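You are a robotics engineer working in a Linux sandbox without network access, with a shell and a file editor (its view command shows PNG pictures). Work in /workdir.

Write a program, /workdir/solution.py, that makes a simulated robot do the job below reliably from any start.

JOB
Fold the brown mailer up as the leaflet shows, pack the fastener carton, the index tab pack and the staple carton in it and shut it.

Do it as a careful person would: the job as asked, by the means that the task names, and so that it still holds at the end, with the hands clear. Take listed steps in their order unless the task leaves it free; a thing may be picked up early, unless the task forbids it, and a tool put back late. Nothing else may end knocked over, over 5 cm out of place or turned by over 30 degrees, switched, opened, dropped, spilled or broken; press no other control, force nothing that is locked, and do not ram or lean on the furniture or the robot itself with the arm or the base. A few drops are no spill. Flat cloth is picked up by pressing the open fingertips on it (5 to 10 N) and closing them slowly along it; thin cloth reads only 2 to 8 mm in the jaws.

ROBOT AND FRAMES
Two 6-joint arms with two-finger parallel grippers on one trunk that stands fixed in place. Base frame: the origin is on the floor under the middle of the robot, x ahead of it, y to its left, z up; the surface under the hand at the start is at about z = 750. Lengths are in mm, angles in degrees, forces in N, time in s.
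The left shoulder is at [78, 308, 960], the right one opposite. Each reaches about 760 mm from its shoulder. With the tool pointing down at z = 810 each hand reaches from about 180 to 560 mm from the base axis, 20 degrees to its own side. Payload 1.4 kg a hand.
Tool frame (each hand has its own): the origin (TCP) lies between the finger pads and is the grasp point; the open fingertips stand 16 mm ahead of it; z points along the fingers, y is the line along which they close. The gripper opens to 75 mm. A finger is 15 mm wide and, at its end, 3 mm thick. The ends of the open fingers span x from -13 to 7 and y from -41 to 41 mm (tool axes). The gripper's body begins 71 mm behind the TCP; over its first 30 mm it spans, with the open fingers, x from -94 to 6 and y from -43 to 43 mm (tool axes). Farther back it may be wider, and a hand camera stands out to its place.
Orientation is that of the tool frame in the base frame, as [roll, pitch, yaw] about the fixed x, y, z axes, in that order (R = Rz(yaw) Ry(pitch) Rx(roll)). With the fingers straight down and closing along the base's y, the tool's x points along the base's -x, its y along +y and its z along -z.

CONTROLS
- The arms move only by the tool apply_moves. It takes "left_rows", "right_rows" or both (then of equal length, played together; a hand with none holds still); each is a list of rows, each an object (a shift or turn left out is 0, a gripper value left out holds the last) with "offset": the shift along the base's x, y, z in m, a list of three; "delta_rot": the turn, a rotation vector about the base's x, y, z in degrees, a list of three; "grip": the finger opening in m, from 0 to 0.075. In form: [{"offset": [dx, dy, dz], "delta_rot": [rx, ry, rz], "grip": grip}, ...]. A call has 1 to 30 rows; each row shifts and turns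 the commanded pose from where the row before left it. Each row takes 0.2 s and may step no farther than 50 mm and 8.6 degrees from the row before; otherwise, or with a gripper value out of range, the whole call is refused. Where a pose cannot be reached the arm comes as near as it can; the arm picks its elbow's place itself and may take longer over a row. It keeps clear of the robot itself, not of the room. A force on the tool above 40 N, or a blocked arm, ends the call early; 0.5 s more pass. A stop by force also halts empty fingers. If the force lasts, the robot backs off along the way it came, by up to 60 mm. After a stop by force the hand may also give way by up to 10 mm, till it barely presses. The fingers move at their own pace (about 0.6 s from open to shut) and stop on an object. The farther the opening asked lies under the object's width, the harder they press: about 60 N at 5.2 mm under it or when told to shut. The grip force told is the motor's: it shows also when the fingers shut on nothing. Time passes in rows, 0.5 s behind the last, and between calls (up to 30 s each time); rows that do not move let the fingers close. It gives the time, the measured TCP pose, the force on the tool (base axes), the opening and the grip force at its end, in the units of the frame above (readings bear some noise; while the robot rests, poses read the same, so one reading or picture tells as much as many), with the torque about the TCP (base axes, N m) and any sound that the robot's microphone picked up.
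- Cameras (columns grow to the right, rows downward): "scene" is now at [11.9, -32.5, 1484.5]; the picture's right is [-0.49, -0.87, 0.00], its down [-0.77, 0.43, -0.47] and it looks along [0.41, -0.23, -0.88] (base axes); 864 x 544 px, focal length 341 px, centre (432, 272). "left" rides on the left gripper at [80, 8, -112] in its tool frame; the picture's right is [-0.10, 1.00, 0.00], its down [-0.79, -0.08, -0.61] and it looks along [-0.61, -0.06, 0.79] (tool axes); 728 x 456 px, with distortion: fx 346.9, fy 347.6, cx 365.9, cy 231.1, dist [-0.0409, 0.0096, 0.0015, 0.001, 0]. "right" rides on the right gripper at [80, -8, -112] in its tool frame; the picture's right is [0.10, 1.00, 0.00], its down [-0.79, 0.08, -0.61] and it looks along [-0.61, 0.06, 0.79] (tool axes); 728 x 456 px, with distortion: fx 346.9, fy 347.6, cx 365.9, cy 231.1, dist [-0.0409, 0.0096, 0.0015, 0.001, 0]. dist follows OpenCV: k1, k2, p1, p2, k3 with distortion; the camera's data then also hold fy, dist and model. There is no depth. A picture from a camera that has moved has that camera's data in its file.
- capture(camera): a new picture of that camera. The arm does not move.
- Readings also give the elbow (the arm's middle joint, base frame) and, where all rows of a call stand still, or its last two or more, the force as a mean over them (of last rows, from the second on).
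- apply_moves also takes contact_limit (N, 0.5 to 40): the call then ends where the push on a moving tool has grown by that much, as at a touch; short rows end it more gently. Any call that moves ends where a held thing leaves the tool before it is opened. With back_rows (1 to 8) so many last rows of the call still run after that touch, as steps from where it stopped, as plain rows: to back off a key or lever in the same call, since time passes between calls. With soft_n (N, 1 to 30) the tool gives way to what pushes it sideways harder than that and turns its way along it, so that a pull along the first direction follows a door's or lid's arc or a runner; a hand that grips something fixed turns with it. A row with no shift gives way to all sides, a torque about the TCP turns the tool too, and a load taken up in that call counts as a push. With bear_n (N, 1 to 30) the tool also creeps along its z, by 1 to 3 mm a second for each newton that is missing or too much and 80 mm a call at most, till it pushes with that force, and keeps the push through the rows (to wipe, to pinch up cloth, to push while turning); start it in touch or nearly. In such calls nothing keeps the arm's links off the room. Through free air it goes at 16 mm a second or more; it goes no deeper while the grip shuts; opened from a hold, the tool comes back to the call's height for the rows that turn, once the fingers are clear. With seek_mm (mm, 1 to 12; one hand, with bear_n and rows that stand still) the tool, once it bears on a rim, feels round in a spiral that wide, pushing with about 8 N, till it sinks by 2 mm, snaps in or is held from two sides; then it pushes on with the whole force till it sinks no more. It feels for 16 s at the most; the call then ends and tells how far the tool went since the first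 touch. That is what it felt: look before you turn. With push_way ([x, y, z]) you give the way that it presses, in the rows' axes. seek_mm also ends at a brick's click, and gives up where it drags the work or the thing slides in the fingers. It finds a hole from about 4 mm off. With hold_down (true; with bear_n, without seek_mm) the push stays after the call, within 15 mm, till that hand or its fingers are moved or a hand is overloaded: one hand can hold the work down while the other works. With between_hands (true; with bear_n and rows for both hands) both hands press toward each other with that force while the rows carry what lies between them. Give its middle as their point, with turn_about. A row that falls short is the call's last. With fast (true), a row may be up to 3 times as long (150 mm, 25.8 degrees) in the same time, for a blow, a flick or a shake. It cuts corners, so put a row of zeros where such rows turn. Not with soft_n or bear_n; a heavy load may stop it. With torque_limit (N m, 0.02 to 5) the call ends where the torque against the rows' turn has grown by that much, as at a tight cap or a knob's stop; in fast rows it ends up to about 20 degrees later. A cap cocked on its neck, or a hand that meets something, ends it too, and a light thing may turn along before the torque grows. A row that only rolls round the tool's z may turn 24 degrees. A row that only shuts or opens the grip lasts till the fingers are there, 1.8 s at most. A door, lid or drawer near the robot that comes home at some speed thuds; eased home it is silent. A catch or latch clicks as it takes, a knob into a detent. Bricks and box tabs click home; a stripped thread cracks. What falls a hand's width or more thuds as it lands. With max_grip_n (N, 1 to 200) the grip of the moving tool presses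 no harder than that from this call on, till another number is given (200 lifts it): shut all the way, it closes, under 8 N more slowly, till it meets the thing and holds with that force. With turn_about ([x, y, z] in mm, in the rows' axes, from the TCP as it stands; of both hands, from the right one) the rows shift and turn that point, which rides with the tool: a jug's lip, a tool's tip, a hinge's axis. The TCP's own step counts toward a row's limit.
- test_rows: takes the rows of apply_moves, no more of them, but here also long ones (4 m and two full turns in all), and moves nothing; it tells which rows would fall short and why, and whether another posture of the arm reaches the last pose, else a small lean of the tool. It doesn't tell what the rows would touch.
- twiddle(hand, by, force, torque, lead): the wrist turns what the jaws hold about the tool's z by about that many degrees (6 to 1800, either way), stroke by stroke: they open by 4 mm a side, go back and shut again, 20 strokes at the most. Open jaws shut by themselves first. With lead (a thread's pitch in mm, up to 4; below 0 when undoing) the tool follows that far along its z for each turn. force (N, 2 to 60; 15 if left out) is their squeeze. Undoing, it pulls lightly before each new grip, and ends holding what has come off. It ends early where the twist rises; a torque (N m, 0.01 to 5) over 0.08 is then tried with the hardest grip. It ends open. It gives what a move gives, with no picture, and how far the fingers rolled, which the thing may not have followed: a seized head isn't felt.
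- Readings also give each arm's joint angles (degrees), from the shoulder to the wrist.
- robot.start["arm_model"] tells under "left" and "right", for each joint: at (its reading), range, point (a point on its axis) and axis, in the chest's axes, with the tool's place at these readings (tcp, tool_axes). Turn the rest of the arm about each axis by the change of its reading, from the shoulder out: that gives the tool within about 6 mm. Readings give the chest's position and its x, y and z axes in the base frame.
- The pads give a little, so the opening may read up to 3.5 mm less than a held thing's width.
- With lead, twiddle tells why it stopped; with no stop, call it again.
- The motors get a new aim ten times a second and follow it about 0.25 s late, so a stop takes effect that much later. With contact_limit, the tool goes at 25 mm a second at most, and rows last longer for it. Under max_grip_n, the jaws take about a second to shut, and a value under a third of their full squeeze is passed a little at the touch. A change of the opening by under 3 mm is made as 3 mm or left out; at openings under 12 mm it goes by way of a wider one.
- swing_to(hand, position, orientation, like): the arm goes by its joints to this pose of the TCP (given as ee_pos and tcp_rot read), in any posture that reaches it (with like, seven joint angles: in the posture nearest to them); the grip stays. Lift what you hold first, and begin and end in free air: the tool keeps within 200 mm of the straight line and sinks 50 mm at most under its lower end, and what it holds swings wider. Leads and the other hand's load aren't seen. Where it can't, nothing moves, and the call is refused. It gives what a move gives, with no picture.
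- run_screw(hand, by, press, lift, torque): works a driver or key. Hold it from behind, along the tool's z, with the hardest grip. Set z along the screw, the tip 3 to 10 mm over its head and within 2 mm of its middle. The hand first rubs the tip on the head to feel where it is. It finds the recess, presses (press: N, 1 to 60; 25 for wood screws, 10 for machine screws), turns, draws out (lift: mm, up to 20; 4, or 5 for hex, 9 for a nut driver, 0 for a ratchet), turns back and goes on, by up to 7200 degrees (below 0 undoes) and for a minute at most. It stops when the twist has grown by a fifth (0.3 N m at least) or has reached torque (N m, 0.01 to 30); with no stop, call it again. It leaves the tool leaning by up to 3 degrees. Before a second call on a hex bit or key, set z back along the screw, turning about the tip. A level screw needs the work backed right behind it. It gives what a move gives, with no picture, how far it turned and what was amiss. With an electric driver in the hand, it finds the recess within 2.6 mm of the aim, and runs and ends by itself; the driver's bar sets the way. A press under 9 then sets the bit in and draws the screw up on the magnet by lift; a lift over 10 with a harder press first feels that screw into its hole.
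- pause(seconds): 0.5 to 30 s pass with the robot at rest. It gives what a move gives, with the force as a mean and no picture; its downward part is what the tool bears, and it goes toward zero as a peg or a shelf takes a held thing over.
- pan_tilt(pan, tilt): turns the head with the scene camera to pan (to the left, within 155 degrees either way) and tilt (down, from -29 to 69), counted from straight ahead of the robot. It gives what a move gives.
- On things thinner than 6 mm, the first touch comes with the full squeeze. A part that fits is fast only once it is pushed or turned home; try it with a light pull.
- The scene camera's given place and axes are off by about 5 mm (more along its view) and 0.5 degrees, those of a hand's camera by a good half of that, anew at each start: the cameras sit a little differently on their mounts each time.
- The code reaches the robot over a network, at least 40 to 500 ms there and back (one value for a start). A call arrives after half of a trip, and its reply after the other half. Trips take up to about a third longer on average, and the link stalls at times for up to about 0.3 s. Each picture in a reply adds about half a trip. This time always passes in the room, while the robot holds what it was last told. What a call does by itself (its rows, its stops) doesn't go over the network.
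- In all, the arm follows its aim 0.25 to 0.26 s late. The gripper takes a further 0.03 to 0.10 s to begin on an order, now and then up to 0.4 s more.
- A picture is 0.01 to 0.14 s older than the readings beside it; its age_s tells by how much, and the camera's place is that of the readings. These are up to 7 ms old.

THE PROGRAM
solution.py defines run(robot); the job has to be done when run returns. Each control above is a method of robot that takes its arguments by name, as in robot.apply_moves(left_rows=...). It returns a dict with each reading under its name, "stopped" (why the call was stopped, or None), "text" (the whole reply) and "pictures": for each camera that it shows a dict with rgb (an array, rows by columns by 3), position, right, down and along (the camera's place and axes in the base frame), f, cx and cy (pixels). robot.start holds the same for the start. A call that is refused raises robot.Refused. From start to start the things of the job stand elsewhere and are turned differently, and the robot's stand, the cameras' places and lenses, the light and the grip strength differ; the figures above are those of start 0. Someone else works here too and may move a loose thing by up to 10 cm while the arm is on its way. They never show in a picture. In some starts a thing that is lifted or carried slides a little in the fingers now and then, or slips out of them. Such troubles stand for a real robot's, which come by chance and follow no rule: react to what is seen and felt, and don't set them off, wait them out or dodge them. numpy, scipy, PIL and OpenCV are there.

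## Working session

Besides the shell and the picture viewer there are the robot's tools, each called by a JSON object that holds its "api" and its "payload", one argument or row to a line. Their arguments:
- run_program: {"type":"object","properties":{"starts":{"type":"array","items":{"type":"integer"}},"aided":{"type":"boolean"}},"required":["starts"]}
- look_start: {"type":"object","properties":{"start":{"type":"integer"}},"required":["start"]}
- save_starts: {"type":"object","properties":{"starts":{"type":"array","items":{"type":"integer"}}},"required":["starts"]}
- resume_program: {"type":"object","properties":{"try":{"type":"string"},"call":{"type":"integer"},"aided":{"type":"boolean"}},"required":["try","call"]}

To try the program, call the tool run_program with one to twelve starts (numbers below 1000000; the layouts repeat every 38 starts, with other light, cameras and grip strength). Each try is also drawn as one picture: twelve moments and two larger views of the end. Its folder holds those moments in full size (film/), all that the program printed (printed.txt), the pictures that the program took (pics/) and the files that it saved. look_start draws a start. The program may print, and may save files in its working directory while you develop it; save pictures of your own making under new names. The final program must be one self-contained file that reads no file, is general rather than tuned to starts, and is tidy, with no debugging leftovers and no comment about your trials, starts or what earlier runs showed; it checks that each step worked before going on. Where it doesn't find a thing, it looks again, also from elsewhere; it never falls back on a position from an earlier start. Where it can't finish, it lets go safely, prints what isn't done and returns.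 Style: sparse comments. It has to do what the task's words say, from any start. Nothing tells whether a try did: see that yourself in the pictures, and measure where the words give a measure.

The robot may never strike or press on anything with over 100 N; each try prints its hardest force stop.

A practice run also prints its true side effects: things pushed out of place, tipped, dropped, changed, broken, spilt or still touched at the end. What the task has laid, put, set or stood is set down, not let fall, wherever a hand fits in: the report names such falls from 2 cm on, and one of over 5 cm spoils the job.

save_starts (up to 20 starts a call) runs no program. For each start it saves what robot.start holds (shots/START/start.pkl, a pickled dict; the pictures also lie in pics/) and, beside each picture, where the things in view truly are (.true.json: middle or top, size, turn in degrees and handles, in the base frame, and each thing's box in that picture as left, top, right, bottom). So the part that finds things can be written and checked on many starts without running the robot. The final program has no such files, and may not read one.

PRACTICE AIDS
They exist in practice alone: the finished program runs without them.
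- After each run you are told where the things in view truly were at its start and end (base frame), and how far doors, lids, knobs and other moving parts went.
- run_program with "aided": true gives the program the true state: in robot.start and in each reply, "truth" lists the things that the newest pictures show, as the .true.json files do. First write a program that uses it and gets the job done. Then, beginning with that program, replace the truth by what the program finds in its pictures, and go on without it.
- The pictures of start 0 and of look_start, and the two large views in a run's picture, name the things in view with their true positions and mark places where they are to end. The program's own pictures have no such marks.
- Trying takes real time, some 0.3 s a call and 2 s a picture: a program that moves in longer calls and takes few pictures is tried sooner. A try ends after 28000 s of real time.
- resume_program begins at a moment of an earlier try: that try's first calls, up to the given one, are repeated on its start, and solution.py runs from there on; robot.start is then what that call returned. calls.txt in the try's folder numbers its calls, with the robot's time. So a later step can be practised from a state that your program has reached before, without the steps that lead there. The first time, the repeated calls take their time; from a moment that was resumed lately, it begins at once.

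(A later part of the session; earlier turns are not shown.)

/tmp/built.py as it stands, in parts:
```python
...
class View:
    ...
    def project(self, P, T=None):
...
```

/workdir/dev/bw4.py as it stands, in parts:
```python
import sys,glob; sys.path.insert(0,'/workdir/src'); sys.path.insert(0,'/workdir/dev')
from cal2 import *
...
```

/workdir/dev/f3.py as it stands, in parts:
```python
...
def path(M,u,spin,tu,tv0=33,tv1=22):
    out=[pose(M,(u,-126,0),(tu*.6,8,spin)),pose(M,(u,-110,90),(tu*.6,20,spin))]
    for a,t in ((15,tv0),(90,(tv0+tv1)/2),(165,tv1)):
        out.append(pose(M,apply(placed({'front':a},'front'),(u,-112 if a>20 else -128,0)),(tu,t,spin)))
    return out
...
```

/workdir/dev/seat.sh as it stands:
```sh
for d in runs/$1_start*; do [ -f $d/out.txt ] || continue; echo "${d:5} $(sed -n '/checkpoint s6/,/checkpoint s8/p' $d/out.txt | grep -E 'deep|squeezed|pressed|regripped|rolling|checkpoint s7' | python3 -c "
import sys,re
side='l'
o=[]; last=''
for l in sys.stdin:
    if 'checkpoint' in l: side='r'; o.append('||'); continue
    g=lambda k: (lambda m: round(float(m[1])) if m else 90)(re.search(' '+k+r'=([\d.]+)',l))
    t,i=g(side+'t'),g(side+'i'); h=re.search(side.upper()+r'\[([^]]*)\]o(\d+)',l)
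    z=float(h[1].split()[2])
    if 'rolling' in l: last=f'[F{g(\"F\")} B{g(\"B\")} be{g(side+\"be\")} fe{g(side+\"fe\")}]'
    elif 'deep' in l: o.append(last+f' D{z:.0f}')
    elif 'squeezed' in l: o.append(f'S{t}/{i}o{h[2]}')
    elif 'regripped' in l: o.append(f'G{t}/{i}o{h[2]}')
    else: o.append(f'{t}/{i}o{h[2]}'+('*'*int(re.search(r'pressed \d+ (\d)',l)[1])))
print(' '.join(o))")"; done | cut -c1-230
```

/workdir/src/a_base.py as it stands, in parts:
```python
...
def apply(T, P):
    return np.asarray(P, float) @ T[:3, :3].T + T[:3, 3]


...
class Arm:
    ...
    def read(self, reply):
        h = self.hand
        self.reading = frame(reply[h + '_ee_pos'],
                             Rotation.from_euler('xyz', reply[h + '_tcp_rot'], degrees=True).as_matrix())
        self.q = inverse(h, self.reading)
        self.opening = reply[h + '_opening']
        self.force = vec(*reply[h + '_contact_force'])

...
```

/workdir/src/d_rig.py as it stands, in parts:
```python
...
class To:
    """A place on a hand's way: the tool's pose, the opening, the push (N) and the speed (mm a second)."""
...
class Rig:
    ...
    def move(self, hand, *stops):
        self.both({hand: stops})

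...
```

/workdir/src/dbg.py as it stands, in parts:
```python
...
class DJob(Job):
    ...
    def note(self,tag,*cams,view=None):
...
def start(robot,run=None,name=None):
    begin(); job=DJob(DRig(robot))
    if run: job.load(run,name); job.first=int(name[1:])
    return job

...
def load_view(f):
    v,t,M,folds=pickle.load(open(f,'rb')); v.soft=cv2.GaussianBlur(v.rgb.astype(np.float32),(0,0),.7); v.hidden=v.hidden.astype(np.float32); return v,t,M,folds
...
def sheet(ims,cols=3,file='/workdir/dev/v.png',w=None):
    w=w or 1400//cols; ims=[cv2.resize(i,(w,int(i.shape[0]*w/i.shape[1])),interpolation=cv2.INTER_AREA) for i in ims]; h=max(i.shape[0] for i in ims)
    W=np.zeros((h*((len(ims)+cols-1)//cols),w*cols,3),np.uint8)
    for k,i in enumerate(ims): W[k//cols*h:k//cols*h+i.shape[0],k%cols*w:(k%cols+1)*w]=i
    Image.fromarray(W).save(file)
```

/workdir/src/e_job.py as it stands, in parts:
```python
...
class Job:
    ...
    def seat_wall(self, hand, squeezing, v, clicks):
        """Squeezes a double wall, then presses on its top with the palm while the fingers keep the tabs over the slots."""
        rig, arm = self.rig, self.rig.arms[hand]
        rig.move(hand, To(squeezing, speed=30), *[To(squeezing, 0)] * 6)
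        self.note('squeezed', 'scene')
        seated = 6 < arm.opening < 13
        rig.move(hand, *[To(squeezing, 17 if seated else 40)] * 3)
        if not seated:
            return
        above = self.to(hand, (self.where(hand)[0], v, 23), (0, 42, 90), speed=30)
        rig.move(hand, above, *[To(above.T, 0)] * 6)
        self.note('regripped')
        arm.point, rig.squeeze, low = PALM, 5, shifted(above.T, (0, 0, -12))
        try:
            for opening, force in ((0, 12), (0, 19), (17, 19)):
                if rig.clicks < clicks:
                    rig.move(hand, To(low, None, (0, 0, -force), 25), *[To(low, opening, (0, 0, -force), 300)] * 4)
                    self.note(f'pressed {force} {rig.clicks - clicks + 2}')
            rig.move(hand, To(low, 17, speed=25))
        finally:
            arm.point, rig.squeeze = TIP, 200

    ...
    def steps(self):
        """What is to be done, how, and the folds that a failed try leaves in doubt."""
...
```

```bash
cd /workdir && cat src/dbg.py; bash dev/seat.sh 069; sed -n '/checkpoint s6/,$p' runs/069_start103/out.txt | cut -c1-330 | head -70
```

```text
import sys,pickle,os,time
from e_job import *
from PIL import Image
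np.set_printoptions(precision=1,suppress=True,linewidth=200)
SHORT={'front wall':'F','back wall':'B','left front ear':'lfe','right front ear':'rfe','left back ear':'lbe','right back ear':'rbe','left outer wall':'lo','right outer wall':'ro','left wall top':'lt','right wall top':'rt','left inner wall':'li','right inner wall':'ri','lid':'L','left lid wing':'lw','right lid wing':'rw','tuck flap':'T'}
class DRig(Rig):
    n=0; now=0; watch=(); full=False; truth={}; quiet=False
    def call(self,name,**args):
        r=super().call(name,**args); self.n+=1; self.now=r.get('time_s',self.now)
        self.truth={t['name'].replace('brown mailer ',''):t for t in r.get('truth',[])}
        if name!='capture':
            odd=[l for l in r['text'].split('\n') if not l.startswith(('time_s','left_','right_','chest','head pan','left joints','right joints','stops so far'))]
            if odd: print('   !!',self.n,*odd)
            for h in HANDS:
                f=vec(*r.get(h+'_contact_force',(0,0,0)))
                if np.linalg.norm(f)>25:
                    import traceback; w=[f'{x.name}:{x.lineno}' for x in traceback.extract_stack() if x.filename.endswith('e_job.py')]
                    print('   !!',self.n,'FORCE',h,f'{np.linalg.norm(f):.0f}',f,*w[::-1][:2])
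        return r
    def state(self):
        t=self.truth; m=t.get('brown mailer')
        s=' '.join(f"{v}={t[k]['now']:.1f}" for k,v in SHORT.items() if k in t and (min(abs(t[k]['now']),abs(t[k]['now']-90))>1.5 or self.full or (k in self.watch)))
        return (f"M={m['centre'][0]:.0f},{m['centre'][1]:.0f},{m['centre'][2]:.0f} {m['yaw']:.0f} t{m['tilt']} " if m else '')+s
    def tell(self,tag,M=np.eye(4),hands=HANDS,cams=('scene',)):
        tr={}
        for c in cams:
            v=self.look(c); tr.update(self.truth); Image.fromarray(v.rgb).save(f'v_{self.n:03d}_{tag.replace(" ","_")}_{c}.jpg',quality=90)
        if cams: self.truth=tr
        s=''
        for h in hands:
            a=self.arms[h]; s+=f" {h[0]}: p={apply(inv(M),a.pose[:3,3])} e={M[:3,:3].T@(a.pose[:3,3]-a.goal[:3,3])} o={a.opening:.0f}"
        print(f'#{self.n} {self.now:.0f}s {tag}:',self.state(),s)
    def save(self,name,**extra):
        d={k:v for k,v in self.__dict__.items() if k!='robot'}
        pickle.dump((d,extra),open(f'ck_{name}.pkl','wb')); print(f'== checkpoint {name} at call {self.n}')
    def load(self,run,name):
        d,extra=pickle.load(open(f'/workdir/runs/{run}/ck_{name}.pkl','rb')); self.__dict__.update(d)
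        for a in self.arms.values(): a.__dict__.setdefault('push',np.zeros(3)); a.__dict__.setdefault('point',vec(2,0,16))
        return extra
def begin():
    sys.stdout=open('out.txt','w',buffering=1)
def tool(p,z,y,at=(0,0,0)):
    z=unit(z); y=unit(np.array(y,float)-z*(z@np.array(y,float))); R=np.c_[np.cross(y,z),y,z]
    return frame(np.array(p,float)-R@vec(*at),R)
def link_frames(hand,T):
    q=inverse(hand,T); R=rz(q[0]); p=SHOULDER+R@vec(20,0,0); F=[]
    for turn,link in ((q[1],(0,0,264)),(q[2]-90,(245,0,60)),(q[3],(74,0,0))):
        R=R@ry(turn); p=p+R@vec(*link); F.append(frame(p,R))
    F.append(frame(p,R@rz(90-q[4])))
    F=[MIRROR@f for f in F] if hand=='left' else F
    return np.array(F[:3]+[F[3]]+[T@MIRROR if hand=='left' else T])
_link,_sph=pickle.load(open('/workdir/dev/spheres.pkl','rb'))
def spheres(hand,T):
    f=link_frames(hand,T)[_link]; return np.einsum('kij,kj->ki',f[:,:3,:3],_sph[:,:3])+f[:,:3,3]
def clear(L,R):
    A,B=spheres('left',L),spheres('right',R)
    return (np.linalg.norm(A[:,None]-B[None],axis=-1)-_sph[:,3][:,None]-_sph[:,3][None]).min()
def room(hand,T):
    s=spheres(hand,T); r=_sph[:,3]; use=_link>=2
    box=np.hypot(np.maximum(s[:,0]-160,0),np.maximum(s[:,2]-885,0))-r
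    cyl=np.hypot(s[:,0]-60,s[:,1]-(300 if hand=='left' else -300))-r-62
    return min(box[use].min(),cyl[use].min())

class DJob(Job):
    forces=False; errors=False
    first=0
    def steps(self): return super().steps()[self.first:]
    def attempt(self,what,step,doubts):
        def wrapped():
            try: step()
            except Trouble as e:
                import traceback; print('TB',' < '.join(f'{f.name}:{f.lineno}' for f in traceback.extract_tb(e.__traceback__)[::-1])); raise
        ok=super().attempt(what,wrapped,doubts)
        if ok: self.mark(f's{[w for w,*_ in Job.steps(self)].index(what)+1}')
        return ok
    def note(self,tag,*cams,view=None):
        rig=self.rig; tr=dict(rig.truth)
        if view is not None:
            import copy; v=copy.copy(view); v.soft=v.log=v.like=None; v.hidden=v.hidden.astype(np.uint8)
            pickle.dump((v,rig.truth,self.M,dict(self.folds)),open(f'v_{rig.n:03d}_{tag.split()[0]}_scene.pkl','wb')); Image.fromarray(v.rgb).save(f'v_{rig.n:03d}_{tag.split()[0]}_scene.jpg',quality=90)
        for c in cams:
            v=rig.look(c); tr.update(rig.truth); Image.fromarray(v.rgb).save(f'v_{rig.n:03d}_{tag.split()[0]}_{c}.jpg',quality=90)
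            v.soft=None; v.hidden=v.hidden.astype(np.uint8); pickle.dump((v,rig.truth,self.M,dict(self.folds)),open(f'v_{rig.n:03d}_{tag.split()[0]}_{c}.pkl','wb'))
        rig.truth=tr
        s=''
        for h in HANDS:
            p=self.where(h)
            if np.hypot(*p[:2])<330 and p[2]<190: s+=f" {h[0].upper()}{p}"+(f"o{rig.arms[h].opening:.0f}")+(f" F{self.M[:3,:3].T@rig.arms[h].force}" if self.forces else '')+(f" e{p-apply(inv(self.M)@rig.arms[h].goal,rig.arms[h].point)} p{self.M[:3,:3].T@rig.arms[h].push}" if self.errors else '')
        print(f'#{rig.n} {rig.now:.0f}s {tag}:',rig.state(),s)
    def save(self,name):
        for v,_,_ in self.rig.tips: v.rgb=v.soft=v.hidden=None
        self.rig.save(name,**{k:v for k,v in self.__dict__.items() if k!='rig'})
    def load(self,run,name):
        self.__dict__.update(self.rig.load(run,name))
    def mark(self,name): self.save(name)
def start(robot,run=None,name=None):
    begin(); job=DJob(DRig(robot))
    if run: job.load(run,name); job.first=int(name[1:])
    return job

LONG={'front wall':'front','back wall':'back','lid':'lid','tuck flap':'flap'}
for _s in ('left','right'): LONG.update({f'{_s} front ear':f'{_s} front ear',f'{_s} back ear':f'{_s} back ear',f'{_s} outer wall':f'{_s} outer',f'{_s} wall top':f'{_s} top',f'{_s} inner wall':f'{_s} inner',f'{_s} lid wing':f'{_s} wing'})
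def true_folds(t): return {v:t[k]['now'] for k,v in LONG.items() if k in t}
def load_view(f):
    v,t,M,folds=pickle.load(open(f,'rb')); v.soft=cv2.GaussianBlur(v.rgb.astype(np.float32),(0,0),.7); v.hidden=v.hidden.astype(np.float32); return v,t,M,folds
def overlay(v,M,folds,z=3,pad=25):
    e=Edges(v,M,folds); e.find(2); lo=np.maximum(e.uv.min(0)-pad,0).astype(int); hi=(e.uv.max(0)+pad).astype(int)
    im=cv2.resize(v.rgb[lo[1]:hi[1],lo[0]:hi[0]],None,fx=z,fy=z,interpolation=cv2.INTER_CUBIC); r=np.abs(e.miss(frames_of(M,folds)))
    for p,f,d,c in zip(e.uv,e.found,r,e.clear): cv2.circle(im,tuple(((p-lo+.5)*z).astype(int)),1,((0,255,0) if c else (0,255,255)) if f and d<1 else (255,0,0),-1)
    return im
def sheet(ims,cols=3,file='/workdir/dev/v.png',w=None):
    w=w or 1400//cols; ims=[cv2.resize(i,(w,int(i.shape[0]*w/i.shape[1])),interpolation=cv2.INTER_AREA) for i in ims]; h=max(i.shape[0] for i in ims)
    W=np.zeros((h*((len(ims)+cols-1)//cols),w*cols,3),np.uint8)
    for k,i in enumerate(ims): W[k//cols*h:k//cols*h+i.shape[0],k%cols*w:(k%cols+1)*w]=i
    Image.fromarray(W).save(file)
069_start100 [F90 B90 be114 fe93] D26 S71/109o9 G71/110o8 82/98o9** || [F90 B90 be92 fe93] D12 S72/108o8 G76/104o8 83/97o9**
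069_start101 [F90 B88 be96 fe106] D14 S73/107o8 G77/104o8 82/98o9** || [F90 B90 be90 fe93] D10 S80/100o8 G81/100o8
069_start102 [F87 B90 be117 fe95] D8 S70/110o9 G69/111o9 82/98o9** || [F90 B90 be98 fe96] D12 S71/109o9 G73/108o9 82/98o9**
069_start103 [F90 B90 be116 fe95] D57 S74/97o14 S75/95o14 S75/95o14 S75/95o14
069_start85 [F90 B90 be113 fe96] D54 S76/104o9 G77/103o9 80/100o9** || [F90 B90 be90 fe112] D12 S71/110o9 G69/111o8 82/98o10**
069_start89 [F90 B90 be112 fe94] D7 S73/107o8 G77/103o8 82/98o9** || [F90 B90 be92 fe99] D10 S73/108o8 G76/104o8 81/99o9**
069_start94 [F90 B88 be117 fe94] D53 S69/111o9 G68/112o8 80/100o10** || [F88 B90 be90 fe90] D12 S72/108o8 G78/102o8 81/99o9**
069_start95 [F90 B90 be116 fe92] D55 S76/104o9 G78/103o9 83/98o9** || [F90 B90 be92 fe94] D12 S73/107o9 G77/103o9 82/98o9**
069_start96 [F90 B90 be94 fe95] D15 S76/104o9 G78/103o9 83/98o9** || [F90 B90 be90 fe94] D12 S76/105o9 G78/103o8 83/97o9**
069_start97 [F90 B88 be99 fe94] D15 S74/106o9 G77/103o9 82/98o9** || [F90 B90 be90 fe94] D11 S74/106o8 G78/102o8 87/94o9**
069_start98 [F90 B90 be101 fe95] D11 S75/105o9 G77/103o9 82/98o9** || [F90 B90 be93 fe93] D10 S80/100o9 G80/100o8
069_start99 [F90 B87 be109 fe94] D12 S71/109o9 G76/104o9 82/98o10** || [F90 B90 be93 fe94] D11 S73/108o8 G77/104o9 81/99o9**
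== checkpoint s6 at call 200
#201 432s located [ 384.2 -230.1] -92.2 back=11.3 front=89.6 0.69: M=376,-235,751 -93 t0 F=92.4 B=11.6 lfe=95.3 rfe=99.4 lbe=97.1 rbe=95.2  L[-50.7 -57.6  40.9]o2
#202 432s located [ 384.1 -230.1] -92.2 back=11.2 right back ear=95.2 0.69: M=376,-235,751 -93 t0 F=92.4 B=11.6 lfe=95.3 rfe=99.4 lbe=97.1 rbe=95.2  L[-50.8 -57.6  40.9]o2
#207 443s pinched right back ear: M=376,-235,751 -93 t0 F=92.4 B=11.6 lfe=95.3 rfe=99.3 rbe=94.0  L[-50.8 -57.7  40.9]o2 R[87.7 76.9 25.4]o2
#214 464s located [ 381.7 -231.8] -93.8 back=30.2 right back ear=91.9 0.60: M=374,-236,751 -94 t0 F=92.4 B=31.6 lfe=95.3 rfe=98.4 lbe=97.1  L[-50.8 -58.5  40.8]o2
#220 475s pinched right back ear: M=374,-236,752 -94 t0 F=92.4 B=31.5 lfe=95.3 rfe=98.3 lbe=97.1 rbe=91.8  L[-51.2 -57.6  40.9]o2 R[89.4 72.5 43.2]o2
#227 495s located [ 381.5 -231.9] -93.9 back=38.6 right back ear=92.8 0.62: M=374,-236,751 -94 t0 F=92.4 B=39.9 lfe=95.3 rfe=98.1 lbe=97.1 rbe=91.9  L[-51.1 -57.5  40.8]o2
#233 506s pinched right back ear: M=374,-236,752 -94 t0 F=92.4 B=34.7 lfe=95.3 rfe=98.1 lbe=97.1 rbe=92.8  L[-51.  -57.3  40.8]o2 R[88.4 76.2 50.2]o2
#234 508s front 93.0: M=374,-236,751 -94 t0 F=92.4 B=55.8 lfe=95.3 rfe=98.1 lbe=97.1 rbe=87.8  L[-51.  -57.3  40.8]o2 R[89.8 59.4 52.4]o2
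#235 510s front 87.0: M=374,-236,751 -94 t0 F=86.5 B=55.9 lfe=95.3 rfe=96.9 lbe=97.1 rbe=87.6  L[-52.1 -59.6  42. ]o2 R[89.9 59.4 52.4]o2
#236 512s front 89.7: M=374,-236,751 -94 t0 B=55.9 lfe=95.3 rfe=96.9 lbe=97.1 rbe=87.6  L[-50.7 -58.9  41.1]o2 R[90.  59.4 52.4]o2
#237 514s front 88.6: M=374,-236,751 -94 t0 F=88.3 B=55.9 lfe=95.3 rfe=96.9 lbe=97.1 rbe=87.5  L[-51.9 -58.7  42.2]o2 R[90.  59.3 52.4]o2
#244 528s located [ 397.6 -231.4] -93.6 back=91.1 front=85.6 left outer=0.7 0.62: M=390,-238,752 -94 t0 F=87.9 rfe=96.9 lbe=97.1 rbe=88.2  R[91.6 27.  42.8]o2
#244 528s back 91.5: M=390,-238,752 -94 t0 F=87.9 rfe=96.9 lbe=97.1 rbe=88.2  R[92.  30.4 42.8]o2
#246 529s located [ 404.3 -231.7] -94.2 back=87.9 front=85.0 left outer=0.8 0.63: M=397,-238,752 -95 t0 F=87.9 B=87.1 rfe=96.9 lbe=97.1 rbe=87.6  R[92.8 39.1 45.2]o2
#246 529s back 87.5: M=397,-238,752 -95 t0 F=87.9 B=87.1 rfe=96.9 lbe=97.1 rbe=87.6  R[92.6 33.4 45.2]o2
#250 538s tilted: M=397,-238,758 -95 t4 B=86.9 rfe=96.8 rbe=87.5 ro=4.1  L[-255.6   -2.    12.5]o0 R[95.1 34.4 45.7]o2
#252 542s wedged: M=398,-238,751 -95 t0 B=86.8 rfe=96.8 rbe=87.4 lo=5.4 lt=2.7 li=2.4  L[-230.2    1.5    1.2]o0 R[92.6 33.4 45. ]o2
#254 542s located [ 405.7 -231.6] -94.5 back=87.7 front=85.2 left outer=7.7 0.62: M=398,-238,751 -95 t0 B=86.8 rfe=96.8 rbe=87.4 lo=5.2 lt=2.7 li=2.4  L[-230.2    1.5    0.9]o0 R[92.6 33.3 45. ]o2
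#254 542s back 87.5: M=398,-238,751 -95 t0 B=86.8 rfe=96.8 rbe=87.4 lo=5.2 lt=2.7 li=2.4  L[-229.5   -0.3    0.9]o0 R[93.2 33.4 45. ]o2
#257 551s upright: M=397,-238,751 -95 t0 B=86.8 lfe=95.3 rfe=96.8 rbe=87.8 lt=6.3 li=5.6  L[-87.7   1.9 115.3]o0 R[93.2 33.1 45.1]o2
#260 555s rolling -0.4 -4.3: M=393,-241,751 -92 t0 lfe=95.3 rfe=96.8 lbe=97.0 lo=80.5 lt=87.2 li=11.8  L[-84.    1.8  63.4]o62 R[93.5 32.6 45.1]o2
#262 556s rolling 0.1 1.3: M=393,-240,751 -92 t0 lfe=95.3 rfe=96.8 lbe=100.6 lo=79.9 li=13.2  L[-85.2   0.8  59.9]o56 R[93.5 32.5 45.1]o2
#267 560s rolling 2.5 12.4: M=393,-240,753 -93 t2 lfe=95.3 rfe=96.8 lbe=116.2 lo=87.3 li=13.7  L[-76.4   4.9  60.8]o46 R[93.3 32.4 45. ]o2
#268 563s deep: M=393,-240,754 -93 t2 lfe=100.6 rfe=96.8 lbe=117.0 lt=55.6 li=61.0  L[-74.1   6.5  57.1]o39 R[93.6 32.3 44.9]o2
#271 567s squeezed: M=395,-240,751 -94 t0 lfe=91.7 rfe=96.7 lt=73.8 li=97.2  L[-84.1   8.1  36.8]o14 R[94.3 31.9 45.1]o2
#274 572s squeezed: M=395,-240,751 -94 t0 rfe=96.7 lt=75.3 li=94.8  L[-84.2   8.5  36.5]o14 R[94.  31.7 45.1]o2
#277 578s squeezed: M=395,-239,751 -94 t0 rfe=96.7 lt=75.3 li=94.8  L[-84.3   9.1  36.8]o14 R[93.8 31.6 45.1]o2
#280 582s squeezed: M=395,-239,751 -94 t0 rfe=96.7 lt=75.0 li=95.2  L[-84.    9.   36.9]o14 R[93.8 31.6 45.1]o2
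TB roll_side:634 < fold_left_side:665 < wrapped:70
Trouble with the back wall and the left side: the tabs of the left wall do not click home.
#282 584s trouble: M=395,-239,751 -94 t0 rfe=96.7 lo=87.6 lt=71.7 li=76.6  L[-82.6   9.4  37. ]o40 R[93.8 31.6 45.1]o2
#291 604s located [ 388.8 -318. ] -90.4 base=3.4 back=103.1 0.23: M=342,-342,787 -92 t38 F=84.2 B=38.1 rfe=81.0 lo=50.6 lt=49.8 li=53.9 
Trouble with the back wall and the left side: the mailer does not look as it should.
#292 604s trouble: M=342,-342,787 -92 t38 F=84.2 B=38.1 rfe=81.0 lo=50.6 lt=49.8 li=53.9 
#293 604s located [ 390.1 -318.9] -90.1 base=0.8 back=100.8 0.24: M=342,-342,787 -92 t38 F=84.2 B=38.1 rfe=81.0 lo=50.6 lt=49.8 li=53.9 
Trouble with the back wall and the left side: the mailer does not look as it should.
#294 604s trouble: M=342,-342,787 -92 t38 F=84.2 B=38.1 rfe=81.0 lo=50.6 lt=49.8 li=53.9 
#295 604s located [ 385.7 -317.7] -90.6 base=6.6 back=105.5 0.26: M=342,-342,787 -92 t38 F=84.2 B=38.1 rfe=81.0 lo=50.6 lt=49.8 li=53.9 
#296 604s located [ 382.8 -315.9] -91.2 base=9.5 back=107.7 front=83.7 0.24: M=342,-342,787 -92 t38 F=84.2 B=38.1 rfe=81.0 lo=50.6 lt=49.8 li=53.9 
TB locate:212 < hold_blank:318 < fold_left_side:660 < wrapped:70
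Trouble with the back wall and the left side: the mailer does not look as it should.
#297 604s trouble: M=342,-342,787 -92 t38 F=84.2 B=38.1 rfe=81.0 lo=50.6 lt=49.8 li=53.9 
Not done: the back wall and the left side, the right side, packing the fastener carton, packing the index tab pack, packing the staple carton, the right wing, the tuck flap, the left wing, shutting the lid.
```

```bash
cd /workdir && cat src/a_base.py; ls runs/069_start103; ls runs/069_start103/pics | tail -60 | tr '\n' ' '
```

```text
import re
from contextlib import suppress
from functools import partial

import numpy as np
import cv2
from scipy.optimize import least_squares
from scipy.spatial.transform import Rotation

HANDS = ('left', 'right')
TABLE = 750.0
CARD = 2.7


class Trouble(Exception):
    """A step did not work."""


# ---------------------------------------------------------------- geometry

def vec(*a):
    return np.array(a, float)


def unit(v):
    return np.asarray(v, float) / np.linalg.norm(v)


def sind(a):
    return np.sin(np.radians(a))


def cosd(a):
    return np.cos(np.radians(a))


def wrap(a):
    return (a + 180) % 360 - 180


def rx(a):
    c, s = cosd(a), sind(a)
    return np.array([[1, 0, 0], [0, c, -s], [0, s, c]])


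def ry(a):
    c, s = cosd(a), sind(a)
    return np.array([[c, 0, s], [0, 1, 0], [-s, 0, c]])


def rz(a):
    c, s = cosd(a), sind(a)
    return np.array([[c, -s, 0], [s, c, 0], [0, 0, 1]])


def to_rotvec(R):
    return Rotation.from_matrix(R).as_rotvec(degrees=True)


def from_rotvec(w):
    return Rotation.from_rotvec(w, degrees=True).as_matrix()


def frame(p=(0, 0, 0), R=np.eye(3)):
    T = np.eye(4)
    T[:3, :3], T[:3, 3] = R, p
    return T


def inv(T):
    return frame(-T[:3, :3].T @ T[:3, 3], T[:3, :3].T)


def apply(T, P):
    return np.asarray(P, float) @ T[:3, :3].T + T[:3, 3]


def flat(x, y, yaw, z=TABLE):
    return frame((x, y, z), rz(yaw))


def yaw_of(T):
    return np.degrees(np.arctan2(T[1, 0], T[0, 0]))


def gap(A, B):
    """Distance (mm) and angle (degrees) between two frames."""
    c = (np.trace(A[:3, :3].T @ B[:3, :3]) - 1) / 2
    return np.linalg.norm(A[:3, 3] - B[:3, 3]), np.degrees(np.arccos(np.clip(c, -1, 1)))


def blend(A, B, t, about=(0, 0, 0)):
    R = from_rotvec(t * to_rotvec(B[:3, :3] @ A[:3, :3].T)) @ A[:3, :3]
    return frame((1 - t) * apply(A, about) + t * apply(B, about) - R @ vec(*about), R)


def shifted(T, d):
    return frame(T[:3, 3] + d, T[:3, :3])


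# ---------------------------------------------------------------- arm and hand

LIMITS = np.array([[-148, 173], [-88, 118], [24, 175], [-88, 88], [2, 178], [-118, 118]], float)
STIFFNESS = vec(80, 80, 80, 10, 10, 10)
MOST_GIVE = 14.5
MIRROR = np.diag([1., -1, 1, 1])
SHOULDER = vec(60, -300, 960)
FLANGE = np.array([[0, 0, 1.], [0, 1, 0], [-1, 0, 0]])
DOWN = np.diag([-1., 1, -1])
TIP = vec(6, 0, 16)
# Sections of a finger: z, x of its back edge, thickness. Its straight edge lies at x = 6.5.
FIN = [(16, -3, 3), (3, -16, 5), (-13, -32, 7.5), (-26, -45, 13), (-37, -60, 17.5), (-45, -94, 21),
       (-53, -94, 24), (-70, -94, 24)]


def forward(hand, q):
    R = rz(q[0])
    p = SHOULDER + R @ vec(20, 0, 0)
    for turn, link in ((q[1], (0, 0, 264)), (q[2] - 90, (245, 0, 60)), (q[3], (74, 0, 0))):
        R = R @ ry(turn)
        p = p + R @ vec(*link)
    R = R @ rz(90 - q[4]) @ rx(q[5])
    T = frame(p + R @ vec(166.3, 0, -44), R @ FLANGE)
    return MIRROR @ T @ MIRROR if hand == 'left' else T


def inverse(hand, T):
    """Joint angles for a tool pose; out of reach, the elbow's angle comes out under its limit."""
    if hand == 'left':
        T = MIRROR @ T @ MIRROR
    R = T[:3, :3]
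    w = T[:3, 3] - 166.3 * R[:, 2] - 44 * R[:, 0] - SHOULDER
    q1 = np.degrees(np.arctan2(w[1], w[0]))
    M = rz(-q1) @ R @ FLANGE.T
    q5 = np.degrees(np.arccos(np.clip(M[1, 0], -1, 1)))
    pitch = np.degrees(np.arctan2(-M[2, 0], M[0, 0]))
    N = rz(q5 - 90) @ ry(-pitch) @ M
    q6 = np.degrees(np.arctan2(N[2, 1], N[1, 1]))
    x, z = np.hypot(w[0], w[1]) - 20 - 74 * cosd(pitch), w[2] + 74 * sind(pitch)
    fore = np.hypot(245, 60)
    c = (x * x + z * z - 264 ** 2 - fore ** 2) / (2 * 264 * fore)
    bend = np.arccos(np.clip(c, -1, 1))
    q2 = np.degrees(np.arctan2(x, z) - np.arctan2(fore * np.sin(bend), 264 + fore * np.cos(bend)))
    q3 = np.degrees(bend + np.arctan2(60, 245)) - 100 * max(c - 1, 0)
    return vec(q1, q2, q3, wrap(pitch - q2 - q3 + 90), q5, q6)


def levers(hand, q, point):
    """How far a point of the tool goes for a radian of each joint."""
    p = apply(forward(hand, q), point)
    return np.array([apply(forward(hand, q + e), point) - p for e in .01 * np.eye(6)]) / np.radians(.01)


def give(hand, q, force, point):
    """How far the soft joints' commands must lie off for a point of the tool to push with a force."""
    if not np.any(force):
        return np.zeros(6)
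    off = np.degrees(levers(hand, q, point) @ force / 1000 / STIFFNESS)
    return off * min(1, MOST_GIVE / np.abs(off).max())


def slack(q):
    return min((q - LIMITS[:, 0]).min(), (LIMITS[:, 1] - q).min())


def camera_mount(hand):
    s = 1 if hand == 'left' else -1
    along, right = unit((-80, -8 * s, 104)), unit((-8 * s, 80, 0))
    return frame((80, 7.85 * s, -111), np.c_[right, np.cross(along, right), along])


def hand_solids(opening):
    solids = []
    for s in (1, -1):
        rings = [np.array([(x, s * (opening / 2 + y), z) for x in (back, 6.5) for y in (0, thick)])
                 for z, back, thick in FIN]
        solids += [np.vstack(pair) for pair in zip(rings, rings[1:])]
    return solids + [np.array([(x, y, z) for x in (-94, 6) for y in (-43, 43) for z in (-65, -85)], float)]


def heading(hand, p):
    return np.degrees(np.arctan2(p[1] - (300 if hand == 'left' else -300), p[0] - 60))


def leaning(hand, p, lean=0, roll=0, point=(0, 0, 0)):
    """A point of the tool at p, the fingers leant away from the shoulder and rolled about their own axis."""
    R = rz(heading(hand, p)) @ ry(-lean) @ DOWN @ rz(roll)
    return frame(p - R @ vec(*point), R)


def stance(tu, tv, spin):
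    """Fingers down with their sloping backs toward the azimuth spin, then tipped toward (tu, tv), in degrees."""
    return from_rotvec((tv, -tu, 0)) @ rz(spin) @ DOWN


class Arm:
    """What is known of one arm: its joints' offsets, play and friction, and its camera's seat."""
    PLAY = vec(.3, .05, 0, .1, .18, .08)

    def __init__(self, hand, reply):
        self.hand = hand
        self.offset = np.zeros(6)
        self.mount = camera_mount(hand)
        self.way, self.rub, self.bias, self.trim = np.zeros((4, 6))
        self.read(reply)
        self.stay()
        self.grip = self.opening
        self.point = vec(2, 0, 16)

    def stay(self):
        self.command, self.aim, self.push = self.reading, self.q.copy(), np.zeros(3)

    def read(self, reply):
        h = self.hand
        self.reading = frame(reply[h + '_ee_pos'],
                             Rotation.from_euler('xyz', reply[h + '_tcp_rot'], degrees=True).as_matrix())
        self.q = inverse(h, self.reading)
        self.opening = reply[h + '_opening']
        self.force = vec(*reply[h + '_contact_force'])

    def true_joints(self, q):
        return q + self.offset - self.PLAY * self.way

    @property
    def pose(self):
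        return forward(self.hand, self.true_joints(self.q))

    @property
    def goal(self):
        return forward(self.hand, self.aim + self.offset)

    @property
    def short(self):
        """The way from the working point to its goal."""
        return apply(self.goal, self.point) - apply(self.pose, self.point)

    def joints_for(self, T):
        return inverse(self.hand, T) - self.offset

    @property
    def miss(self):
        return self.aim + self.offset - self.true_joints(self.q)

    def lead(self, q, way):
        """How far each joint's command has to run ahead of it; friction and sag grow with its load."""
        upper, fore, hand = sind(q[1]), cosd(q[1] + q[2] - 104), cosd(q[1] + q[2] + q[3] - 90)
        load = vec(0, upper + .55 * fore + .2 * hand, fore + .3 * hand, hand, 0, 0)
        friction = vec(.43, .41, .22, 1.26, 1.03, 1) + vec(0, 1.14, .85, .34, 0, 0) * np.abs(load)
        return way * (friction + self.rub + self.PLAY) - vec(0, .19, .24, 0, 0, 0) * load + self.bias + self.trim

    def learn(self):
        """After a way through free air, splits what each joint missed into a lasting and a passing part."""
        miss = np.clip(self.miss, -1, 1) * (np.abs(self.way) == 1)
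        self.rub, self.bias, self.trim = self.rub + .04 * miss * self.way, self.bias + .06 * miss, .45 * miss
calls.txt
ck_s1.pkl
ck_s2.pkl
ck_s3.pkl
ck_s4.pkl
ck_s5.pkl
ck_s6.pkl
film
film.png
out.txt
pics
printed.txt
solution.py
v_066_peeled_scene.jpg
v_066_peeled_scene.pkl
v_079_located_scene.jpg
v_079_located_scene.pkl
v_082_located_scene.jpg
v_082_located_scene.pkl
v_109_located_scene.jpg
v_109_located_scene.pkl
v_112_located_scene.jpg
v_112_located_scene.pkl
v_121_located_scene.jpg
v_121_located_scene.pkl
v_142_located_scene.jpg
v_142_located_scene.pkl
v_146_located_scene.jpg
v_146_located_scene.pkl
v_154_located_scene.jpg
v_154_located_scene.pkl
v_172_located_scene.jpg
v_172_located_scene.pkl
v_173_located_scene.jpg
v_173_located_scene.pkl
v_200_located_scene.jpg
v_200_located_scene.pkl
v_201_located_scene.jpg
v_201_located_scene.pkl
v_202_located_scene.jpg
v_202_located_scene.pkl
v_214_located_scene.jpg
v_214_located_scene.pkl
v_227_located_scene.jpg
v_227_located_scene.pkl
v_244_located_scene.jpg
v_244_located_scene.pkl
v_246_located_scene.jpg
v_246_located_scene.pkl
v_254_located_scene.jpg
v_254_located_scene.pkl
v_257_upright_scene.jpg
v_257_upright_scene.pkl
v_260_rolling_scene.jpg
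v_260_rolling_scene.pkl
v_262_rolling_scene.jpg
v_262_rolling_scene.pkl
v_267_rolling_scene.jpg
v_267_rolling_scene.pkl
v_271_squeezed_scene.jpg
v_271_squeezed_scene.pkl
v_274_squeezed_scene.jpg
v_274_squeezed_scene.pkl
v_277_squeezed_scene.jpg
v_277_squeezed_scene.pkl
v_280_squeezed_scene.jpg
v_280_squeezed_scene.pkl
v_282_trouble_scene.jpg
v_282_trouble_scene.pkl
v_291_located_scene.jpg
v_291_located_scene.pkl
v_292_trouble_scene.jpg
v_292_trouble_scene.pkl
v_293_located_scene.jpg
v_293_located_scene.pkl
v_294_trouble_scene.jpg
v_294_trouble_scene.pkl
v_295_located_scene.jpg
v_295_located_scene.pkl
v_296_located_scene.jpg
v_296_located_scene.pkl
v_297_trouble_scene.jpg
v_297_trouble_scene.pkl
147_scene.json 147_scene.png 170_scene.json 170_scene.png 174_scene.json 174_scene.png 182_scene.json 182_scene.png 201_scene.json 201_scene.png 202_scene.json 202_scene.png 231_scene.json 231_scene.png 232_scene.json 232_scene.png 233_scene.json 233_scene.png 246_scene.json 246_scene.png 260_scene.json 260_scene.png 278_scene.json 278_scene.png 280_scene.json 280_scene.png 288_scene.json 288_scene.png 291_scene.json 291_scene.png 294_scene.json 294_scene.png 296_scene.json 296_scene.png 301_scene.json 301_scene.png 305_scene.json 305_scene.png 308_scene.json 308_scene.png 311_scene.json 311_scene.png 314_scene.json 314_scene.png 316_scene.json 316_scene.png 325_scene.json 325_scene.png 326_scene.json 326_scene.png 327_scene.json 327_scene.png 328_scene.json 328_scene.png 329_scene.json 329_scene.png 330_scene.json 330_scene.png 331_scene.json 331_scene.png 
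```

```bash
cd /workdir && python3 -c "
import sys; sys.path.insert(0,'src')
from dbg import *
ims=[]
for n in ('262_rolling','267_rolling','271_squeezed','280_squeezed'):
    v,t,M,folds=load_view(f'runs/069_start103/v_{n}_scene.pkl')
    c=v.project(apply(M,vec(-60,0,40))).ravel().astype(int)
    ims.append(cv2.resize(v.rgb[c[1]-60:c[1]+60,c[0]-80:c[0]+80],None,fx=5,fy=5,interpolation=cv2.INTER_CUBIC))
sheet(ims,2)
"
```

```text
(no output)
```

View /workdir/dev/v.png

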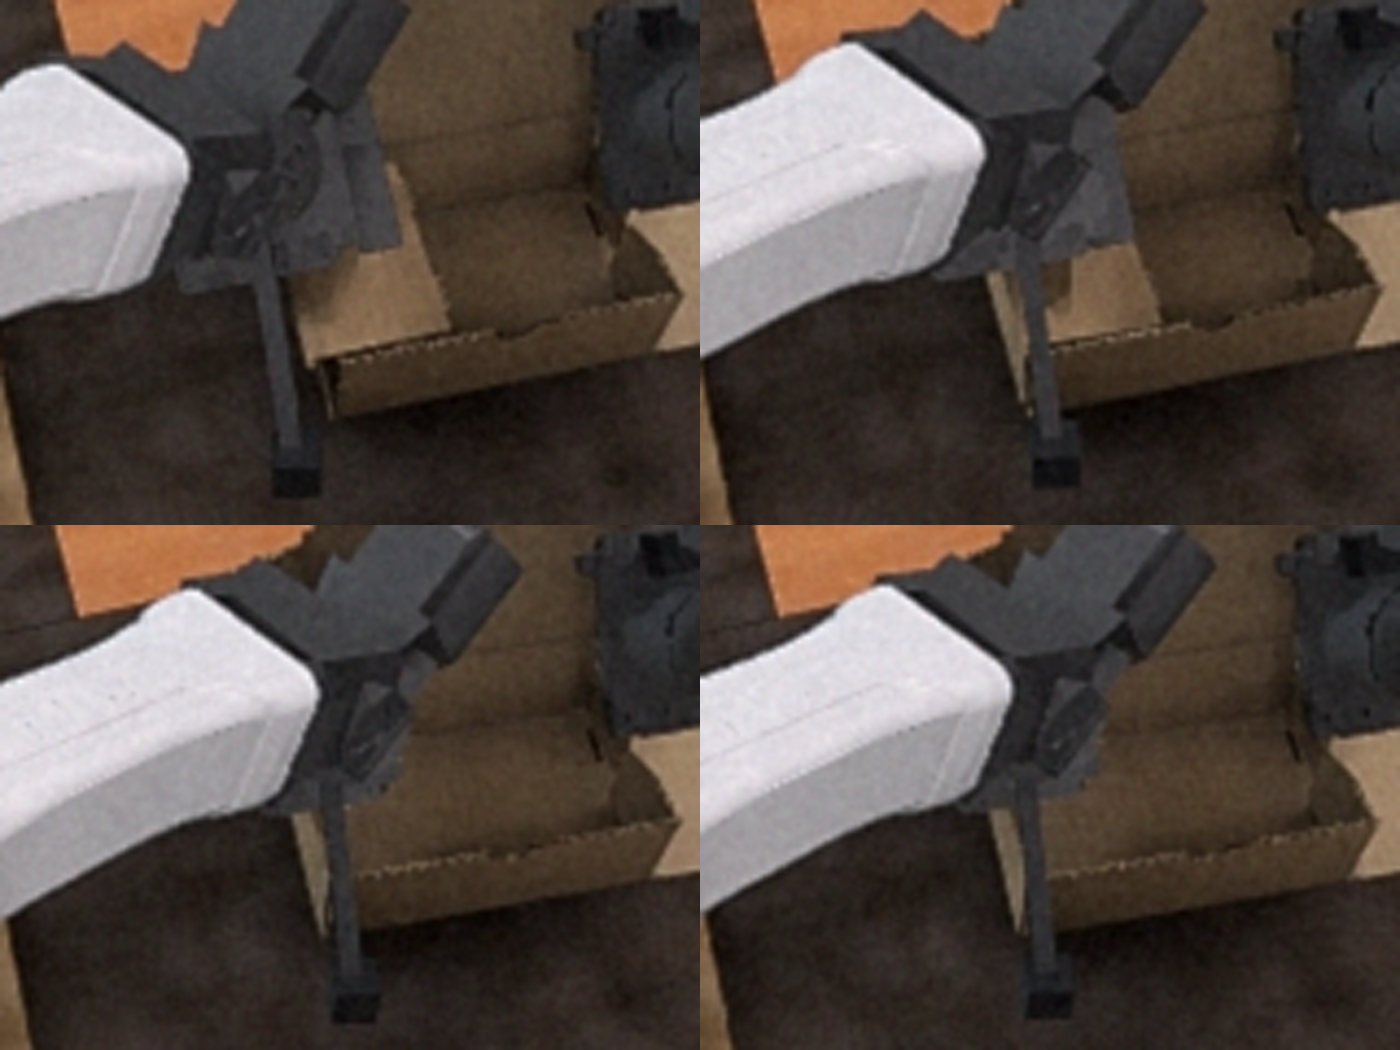

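```bash
cd /workdir && for s in 103 94 96 97 101 89; do echo "== $s"; sed -n '/checkpoint s6/,/checkpoint s8/p' runs/069_start$s/out.txt | grep -E "upright|rolling|deep" | sed -E 's/^#[0-9]+ [0-9]+s //; s/M=[0-9,-]+ -?[0-9]+ //; s/  +/ /g' | cut -c1-175; done
```

```text
== 103
upright: t0 B=86.8 lfe=95.3 rfe=96.8 rbe=87.8 lt=6.3 li=5.6 L[-87.7 1.9 115.3]o0 R[93.2 33.1 45.1]o2
rolling -0.4 -4.3: t0 lfe=95.3 rfe=96.8 lbe=97.0 lo=80.5 lt=87.2 li=11.8 L[-84. 1.8 63.4]o62 R[93.5 32.6 45.1]o2
rolling 0.1 1.3: t0 lfe=95.3 rfe=96.8 lbe=100.6 lo=79.9 li=13.2 L[-85.2 0.8 59.9]o56 R[93.5 32.5 45.1]o2
rolling 2.5 12.4: t2 lfe=95.3 rfe=96.8 lbe=116.2 lo=87.3 li=13.7 L[-76.4 4.9 60.8]o46 R[93.3 32.4 45. ]o2
deep: t2 lfe=100.6 rfe=96.8 lbe=117.0 lt=55.6 li=61.0 L[-74.1 6.5 57.1]o39 R[93.6 32.3 44.9]o2
== 94
upright: t0 B=86.0 rfe=94.1 lbe=95.5 lt=6.6 li=5.9 L[-85.6 3.2 118.2]o0 R[90.5 31.6 40.1]o2
rolling -0.1 -1.2: t0 B=86.0 lfe=93.5 rfe=94.1 lbe=95.5 rbe=93.1 lo=84.3 lt=77.2 li=12.6 L[-79.7 0.9 66.5]o62 R[90.6 31.5 40.1]o2
rolling 0.1 1.8: t0 B=86.5 lfe=93.5 rfe=94.1 lbe=107.3 rbe=93.1 lo=84.0 li=11.4 L[-79.6 0.8 58.4]o56 R[90.7 31.5 40. ]o2
rolling 2.2 12.0: t2 B=88.1 lfe=93.5 rfe=94.1 lbe=116.7 rbe=92.6 lt=85.4 li=17.2 L[-75.2 4.6 59.3]o46 R[90.3 31. 40.2]o2
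deep: t1 B=87.2 lfe=101.6 rfe=94.1 lbe=111.4 rbe=92.4 lt=47.7 li=73.2 L[-74.2 6.5 53.3]o39 R[90.8 30.9 40.1]o2
upright: t0 rfe=93.7 lt=81.3 rt=6.0 li=99.1 ri=5.2 L[-92. 4.3 22. ]o8 R[ 87.2 -1.9 114.2]o0
rolling -0.5 -2.3: t0 rfe=93.7 rbe=92.5 lt=81.2 rt=76.3 li=99.1 ri=12.2 L[-92. 4.3 22. ]o8 R[80.9 -3. 65.3]o62
rolling -0.7 -4.5: t0 rfe=92.5 ro=88.3 lt=81.2 rt=98.1 li=99.1 ri=12.5 L[-92. 4.3 22. ]o8 R[79.3 -5.1 51.6]o56
rolling -0.0 -0.1: t0 F=88.2 lt=81.2 rt=98.2 li=99.1 ri=28.0 L[-91.9 4.3 22. ]o8 R[76.2 -1.6 44.2]o47
deep: t0 F=88.2 lt=81.2 rt=98.1 li=99.1 ri=57.1 L[-92. 4.3 22. ]o8 R[76.4 -3. 12. ]o37
== 96
upright: t0 lfe=94.5 rfe=95.4 rbe=87.2 lt=6.9 li=6.0 L[-85. 1. 118.6]o0 R[92.2 29.8 31. ]o2
rolling -0.1 -1.3: t0 lfe=94.5 rfe=95.4 lbe=93.8 lo=83.1 lt=79.1 li=12.3 L[-79. -0.8 66.4]o62 R[92.1 29.7 30.9]o2
rolling 0.1 1.0: t0 lfe=94.5 rfe=95.4 lbe=93.9 lo=78.8 li=14.7 L[-83.8 -2.1 59. ]o56 R[92.1 29.7 30.9]o2
rolling 0.3 5.9: t0 lfe=94.8 rfe=95.4 lbe=94.2 rbe=88.4 lo=80.6 lt=70.8 li=44.9 L[-81.8 -0.8 56.7]o46 R[92.2 29.7 30.9]o2
deep: t0 rfe=95.4 rbe=88.4 lt=98.0 li=55.2 L[-75.1 -2. 15.2]o37 R[92.1 29.5 30.9]o2
upright: t0 rfe=95.1 lt=85.8 rt=6.0 li=94.6 ri=5.2 L[-93.7 5.1 23.8]o9 R[ 88.9 -1.2 112.9]o0
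rolling -0.4 -1.9: t0 rfe=95.1 ro=87.5 lt=85.9 rt=77.5 li=94.5 ri=12.1 L[-93.9 5.2 23.8]o9 R[81.5 -2.2 65.7]o62
rolling -0.3 -1.9: t0 rfe=95.1 ro=86.1 lt=85.9 li=94.5 ri=18.5 L[-93.9 5.2 23.8]o9 R[78.5 -2.1 54. ]o56
rolling 0.3 2.9: t0 rfe=94.5 ro=87.0 lt=85.9 rt=84.7 li=94.5 ri=41.6 L[-93.8 5.2 23.8]o9 R[74.7 2.2 46.8]o46
deep: t0 lt=85.9 rt=98.2 li=94.5 ri=56.6 L[-93.8 5.2 23.8]o9 R[74.7 -2. 11.8]o38
== 97
upright: t0 B=88.2 lfe=94.1 rfe=95.6 lt=6.4 li=5.8 L[-84.3 -0.3 118.4]o0 R[94. 32.9 39.1]o2
rolling -0.0 -0.1: t0 B=88.3 lfe=94.1 rfe=95.5 lbe=97.0 lo=85.3 lt=76.9 li=12.5 L[-78. -1.5 67.6]o62 R[94.1 32.8 39.1]o2
rolling 0.1 2.0: t0 B=88.3 lfe=94.2 rfe=95.5 lbe=97.1 lo=81.5 li=14.3 L[-78.9 -0.7 58.4]o56 R[94.2 32.7 39.1]o2
rolling 0.6 9.0: t0 B=88.4 lfe=94.2 rfe=95.5 lbe=99.2 lo=86.1 lt=85.7 li=27.2 L[-73.9 3.1 54.2]o47 R[94. 32.3 38.7]o2
deep: t0 F=87.6 B=88.3 lfe=92.1 rfe=95.5 lbe=92.3 lt=98.5 li=54.6 L[-73.1 -1.5 15.3]o37 R[94. 32.2 38.7]o2
upright: t0 rfe=95.3 lt=85.1 rt=5.9 li=95.3 ri=5.2 L[-91.9 4.8 25.2]o9 R[ 87.1 -1.3 113.1]o0
rolling -0.5 -2.5: t0 rfe=95.3 lt=85.2 rt=76.5 li=95.2 ri=12.2 L[-91.9 4.9 25.2]o9 R[82.2 -1.9 65.1]o62
rolling -0.4 -2.6: t0 rfe=95.2 ro=86.9 lt=85.2 rt=93.1 li=95.2 ri=15.3 L[-91.8 4.9 25.2]o9 R[78.6 -2.2 53.3]o56
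rolling 0.1 1.0: t0 rfe=93.5 ro=87.9 lt=85.2 li=95.2 ri=36.3 L[-91.8 4.9 25.2]o9 R[75.6 0.6 45.2]o46
deep: t0 lt=85.2 rt=98.2 li=95.2 ri=56.9 L[-91.8 4.9 25.2]o9 R[75.5 -2.4 11.4]o38
== 101
upright: t0 B=88.0 lfe=96.7 rfe=96.1 rbe=87.9 lt=6.1 li=5.5 L[-88.5 0.8 116.3]o0 R[93.6 34.1 36.7]o2
rolling -0.1 -0.7: t0 lfe=96.7 rfe=96.1 lbe=96.2 lo=85.4 lt=77.5 li=12.4 L[-82.7 0.2 67. ]o62 R[93.8 33.7 36.7]o2
rolling 0.0 0.5: t0 B=88.0 lfe=96.8 rfe=96.1 lbe=96.3 lo=82.2 li=14.6 L[-83.5 0.6 58.4]o56 R[93.8 33.6 36.6]o2
rolling 0.4 6.7: t0 B=88.0 lfe=105.8 rfe=96.1 lbe=96.3 lo=87.1 lt=79.3 li=35.0 L[-77.4 3.6 54.1]o46 R[93.6 33.5 36.6]o2
deep: t0 B=88.0 lfe=93.9 rfe=96.1 lbe=92.4 lt=98.4 li=55.4 L[-75.9 -0.7 13.5]o37 R[93.6 33.3 36.6]o2
upright: t0 rfe=95.8 lt=85.1 rt=5.6 li=95.3 ri=4.9 L[-94.3 4.6 25.8]o8 R[ 87.9 -1.3 112.3]o0
rolling -0.3 -1.7: t0 rfe=95.8 lt=85.2 rt=74.6 li=95.2 ri=12.1 L[-94.2 4.7 25.8]o8 R[82.5 -2.9 65.9]o62
rolling -0.7 -4.4: t0 rfe=95.2 ro=88.3 lt=85.2 rt=97.9 li=95.2 ri=12.7 L[-94.2 4.7 25.8]o8 R[80.8 -4.8 52.2]o57
rolling 0.0 0.4: t0 rfe=93.0 lt=85.2 rt=98.1 li=95.2 ri=28.2 L[-94.2 4.8 25.8]o8 R[76.9 -1.5 45.5]o46
deep: t0 lt=85.2 rt=97.9 li=95.2 ri=57.8 L[-94.1 4.8 25.8]o8 R[74.8 -3.3 10.3]o37
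== 89
upright: t0 lfe=93.8 rfe=95.5 lbe=95.7 rbe=91.8 lt=7.2 li=6.2 L[-84.9 2.3 116.6]o0 R[90.2 29.6 36.9]o2
rolling -0.6 -5.1: t0 lfe=93.8 rfe=95.4 lbe=95.7 rbe=92.8 lo=80.7 lt=87.7 li=11.8 L[-84. 0.2 62.5]o62 R[90.8 29.5 36.9]o2
rolling 0.0 0.7: t0 lfe=94.4 rfe=95.4 lbe=96.3 rbe=92.8 lo=79.8 lt=86.5 li=20.6 L[-84.8 -0.4 59.1]o56 R[90.7 29.4 36.8]o2
rolling 0.5 9.8: t1 lfe=93.9 rfe=95.4 lbe=112.1 rbe=92.6 lo=86.8 lt=75.4 li=37.2 L[-75.6 2.7 56.6]o46 R[90.4 29.4 36.8]o2
deep: t0 rfe=95.4 rbe=92.5 lt=97.9 li=57.4 L[-75.8 -2.6 7.1]o38 R[90.5 29.2 37.5]o2
upright: t0 rfe=95.3 rbe=91.9 lt=87.1 rt=6.0 li=93.3 ri=5.3 L[-93.8 5.2 22. ]o9 R[ 86.9 0.8 113.9]o0
rolling -0.4 -2.0: t0 rfe=95.3 rbe=92.2 ro=83.8 lt=87.2 rt=81.2 li=93.2 ri=12.0 L[-93.8 5.3 22. ]o9 R[82.1 -2.2 65.7]o62
rolling -0.2 -1.4: t0 rfe=95.7 rbe=92.3 ro=82.0 lt=87.2 rt=80.1 li=93.2 ri=32.3 L[-93.8 5.3 22. ]o9 R[81.7 -0.9 55.7]o56
rolling 0.4 4.1: t0 rfe=99.1 rbe=92.3 ro=85.8 lt=87.2 rt=68.0 li=93.2 ri=57.1 L[-93.8 5.3 22. ]o9 R[75.1 3.6 48.8]o46
deep: t0 lt=87.2 rt=98.0 li=93.2 ri=59.7 L[-93.6 5.3 22. ]o9 R[76.9 -3.8 9.8]o35
```

```bash
cd /workdir && python3 - <<'E'
p='src/e_job.py'; s=open(p).read()
old="""        seated = 6 < arm.opening < 13
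        rig.move(hand, *[To(squeezing, 17 if seated else 40)] * 3)
        if not seated:
            return
"""
new="""        seated = 6 < arm.opening < 13
        rig.move(hand, *[To(squeezing, max(arm.opening + 8, 17))] * 3)
        if not seated:
            # Squeezed too high up, the tabs jam on the floor.
            rig.move(hand, To(squeezing, push=(0, 0, -8), speed=30))
            self.note('slid')
            return
"""
assert old in s
open(p,'w').write(s.replace(old,new))
E
cat > solution.py <<'E'
import sys; sys.path.insert(0,'/workdir/src')
from dbg import *
import traceback
def run(robot):
    job=start(robot,'069_start103','s6')
    try: job.steps()[0][1](); job.note('done','scene')
    except Exception as e:
        print('TB',' < '.join(f'{f.name}:{f.lineno}' for f in traceback.extract_tb(e.__traceback__)[::-1]),repr(e)); job.note('FAILED','scene')
E
cp solution.py dev/resume.py
```

```text
(no output)
```

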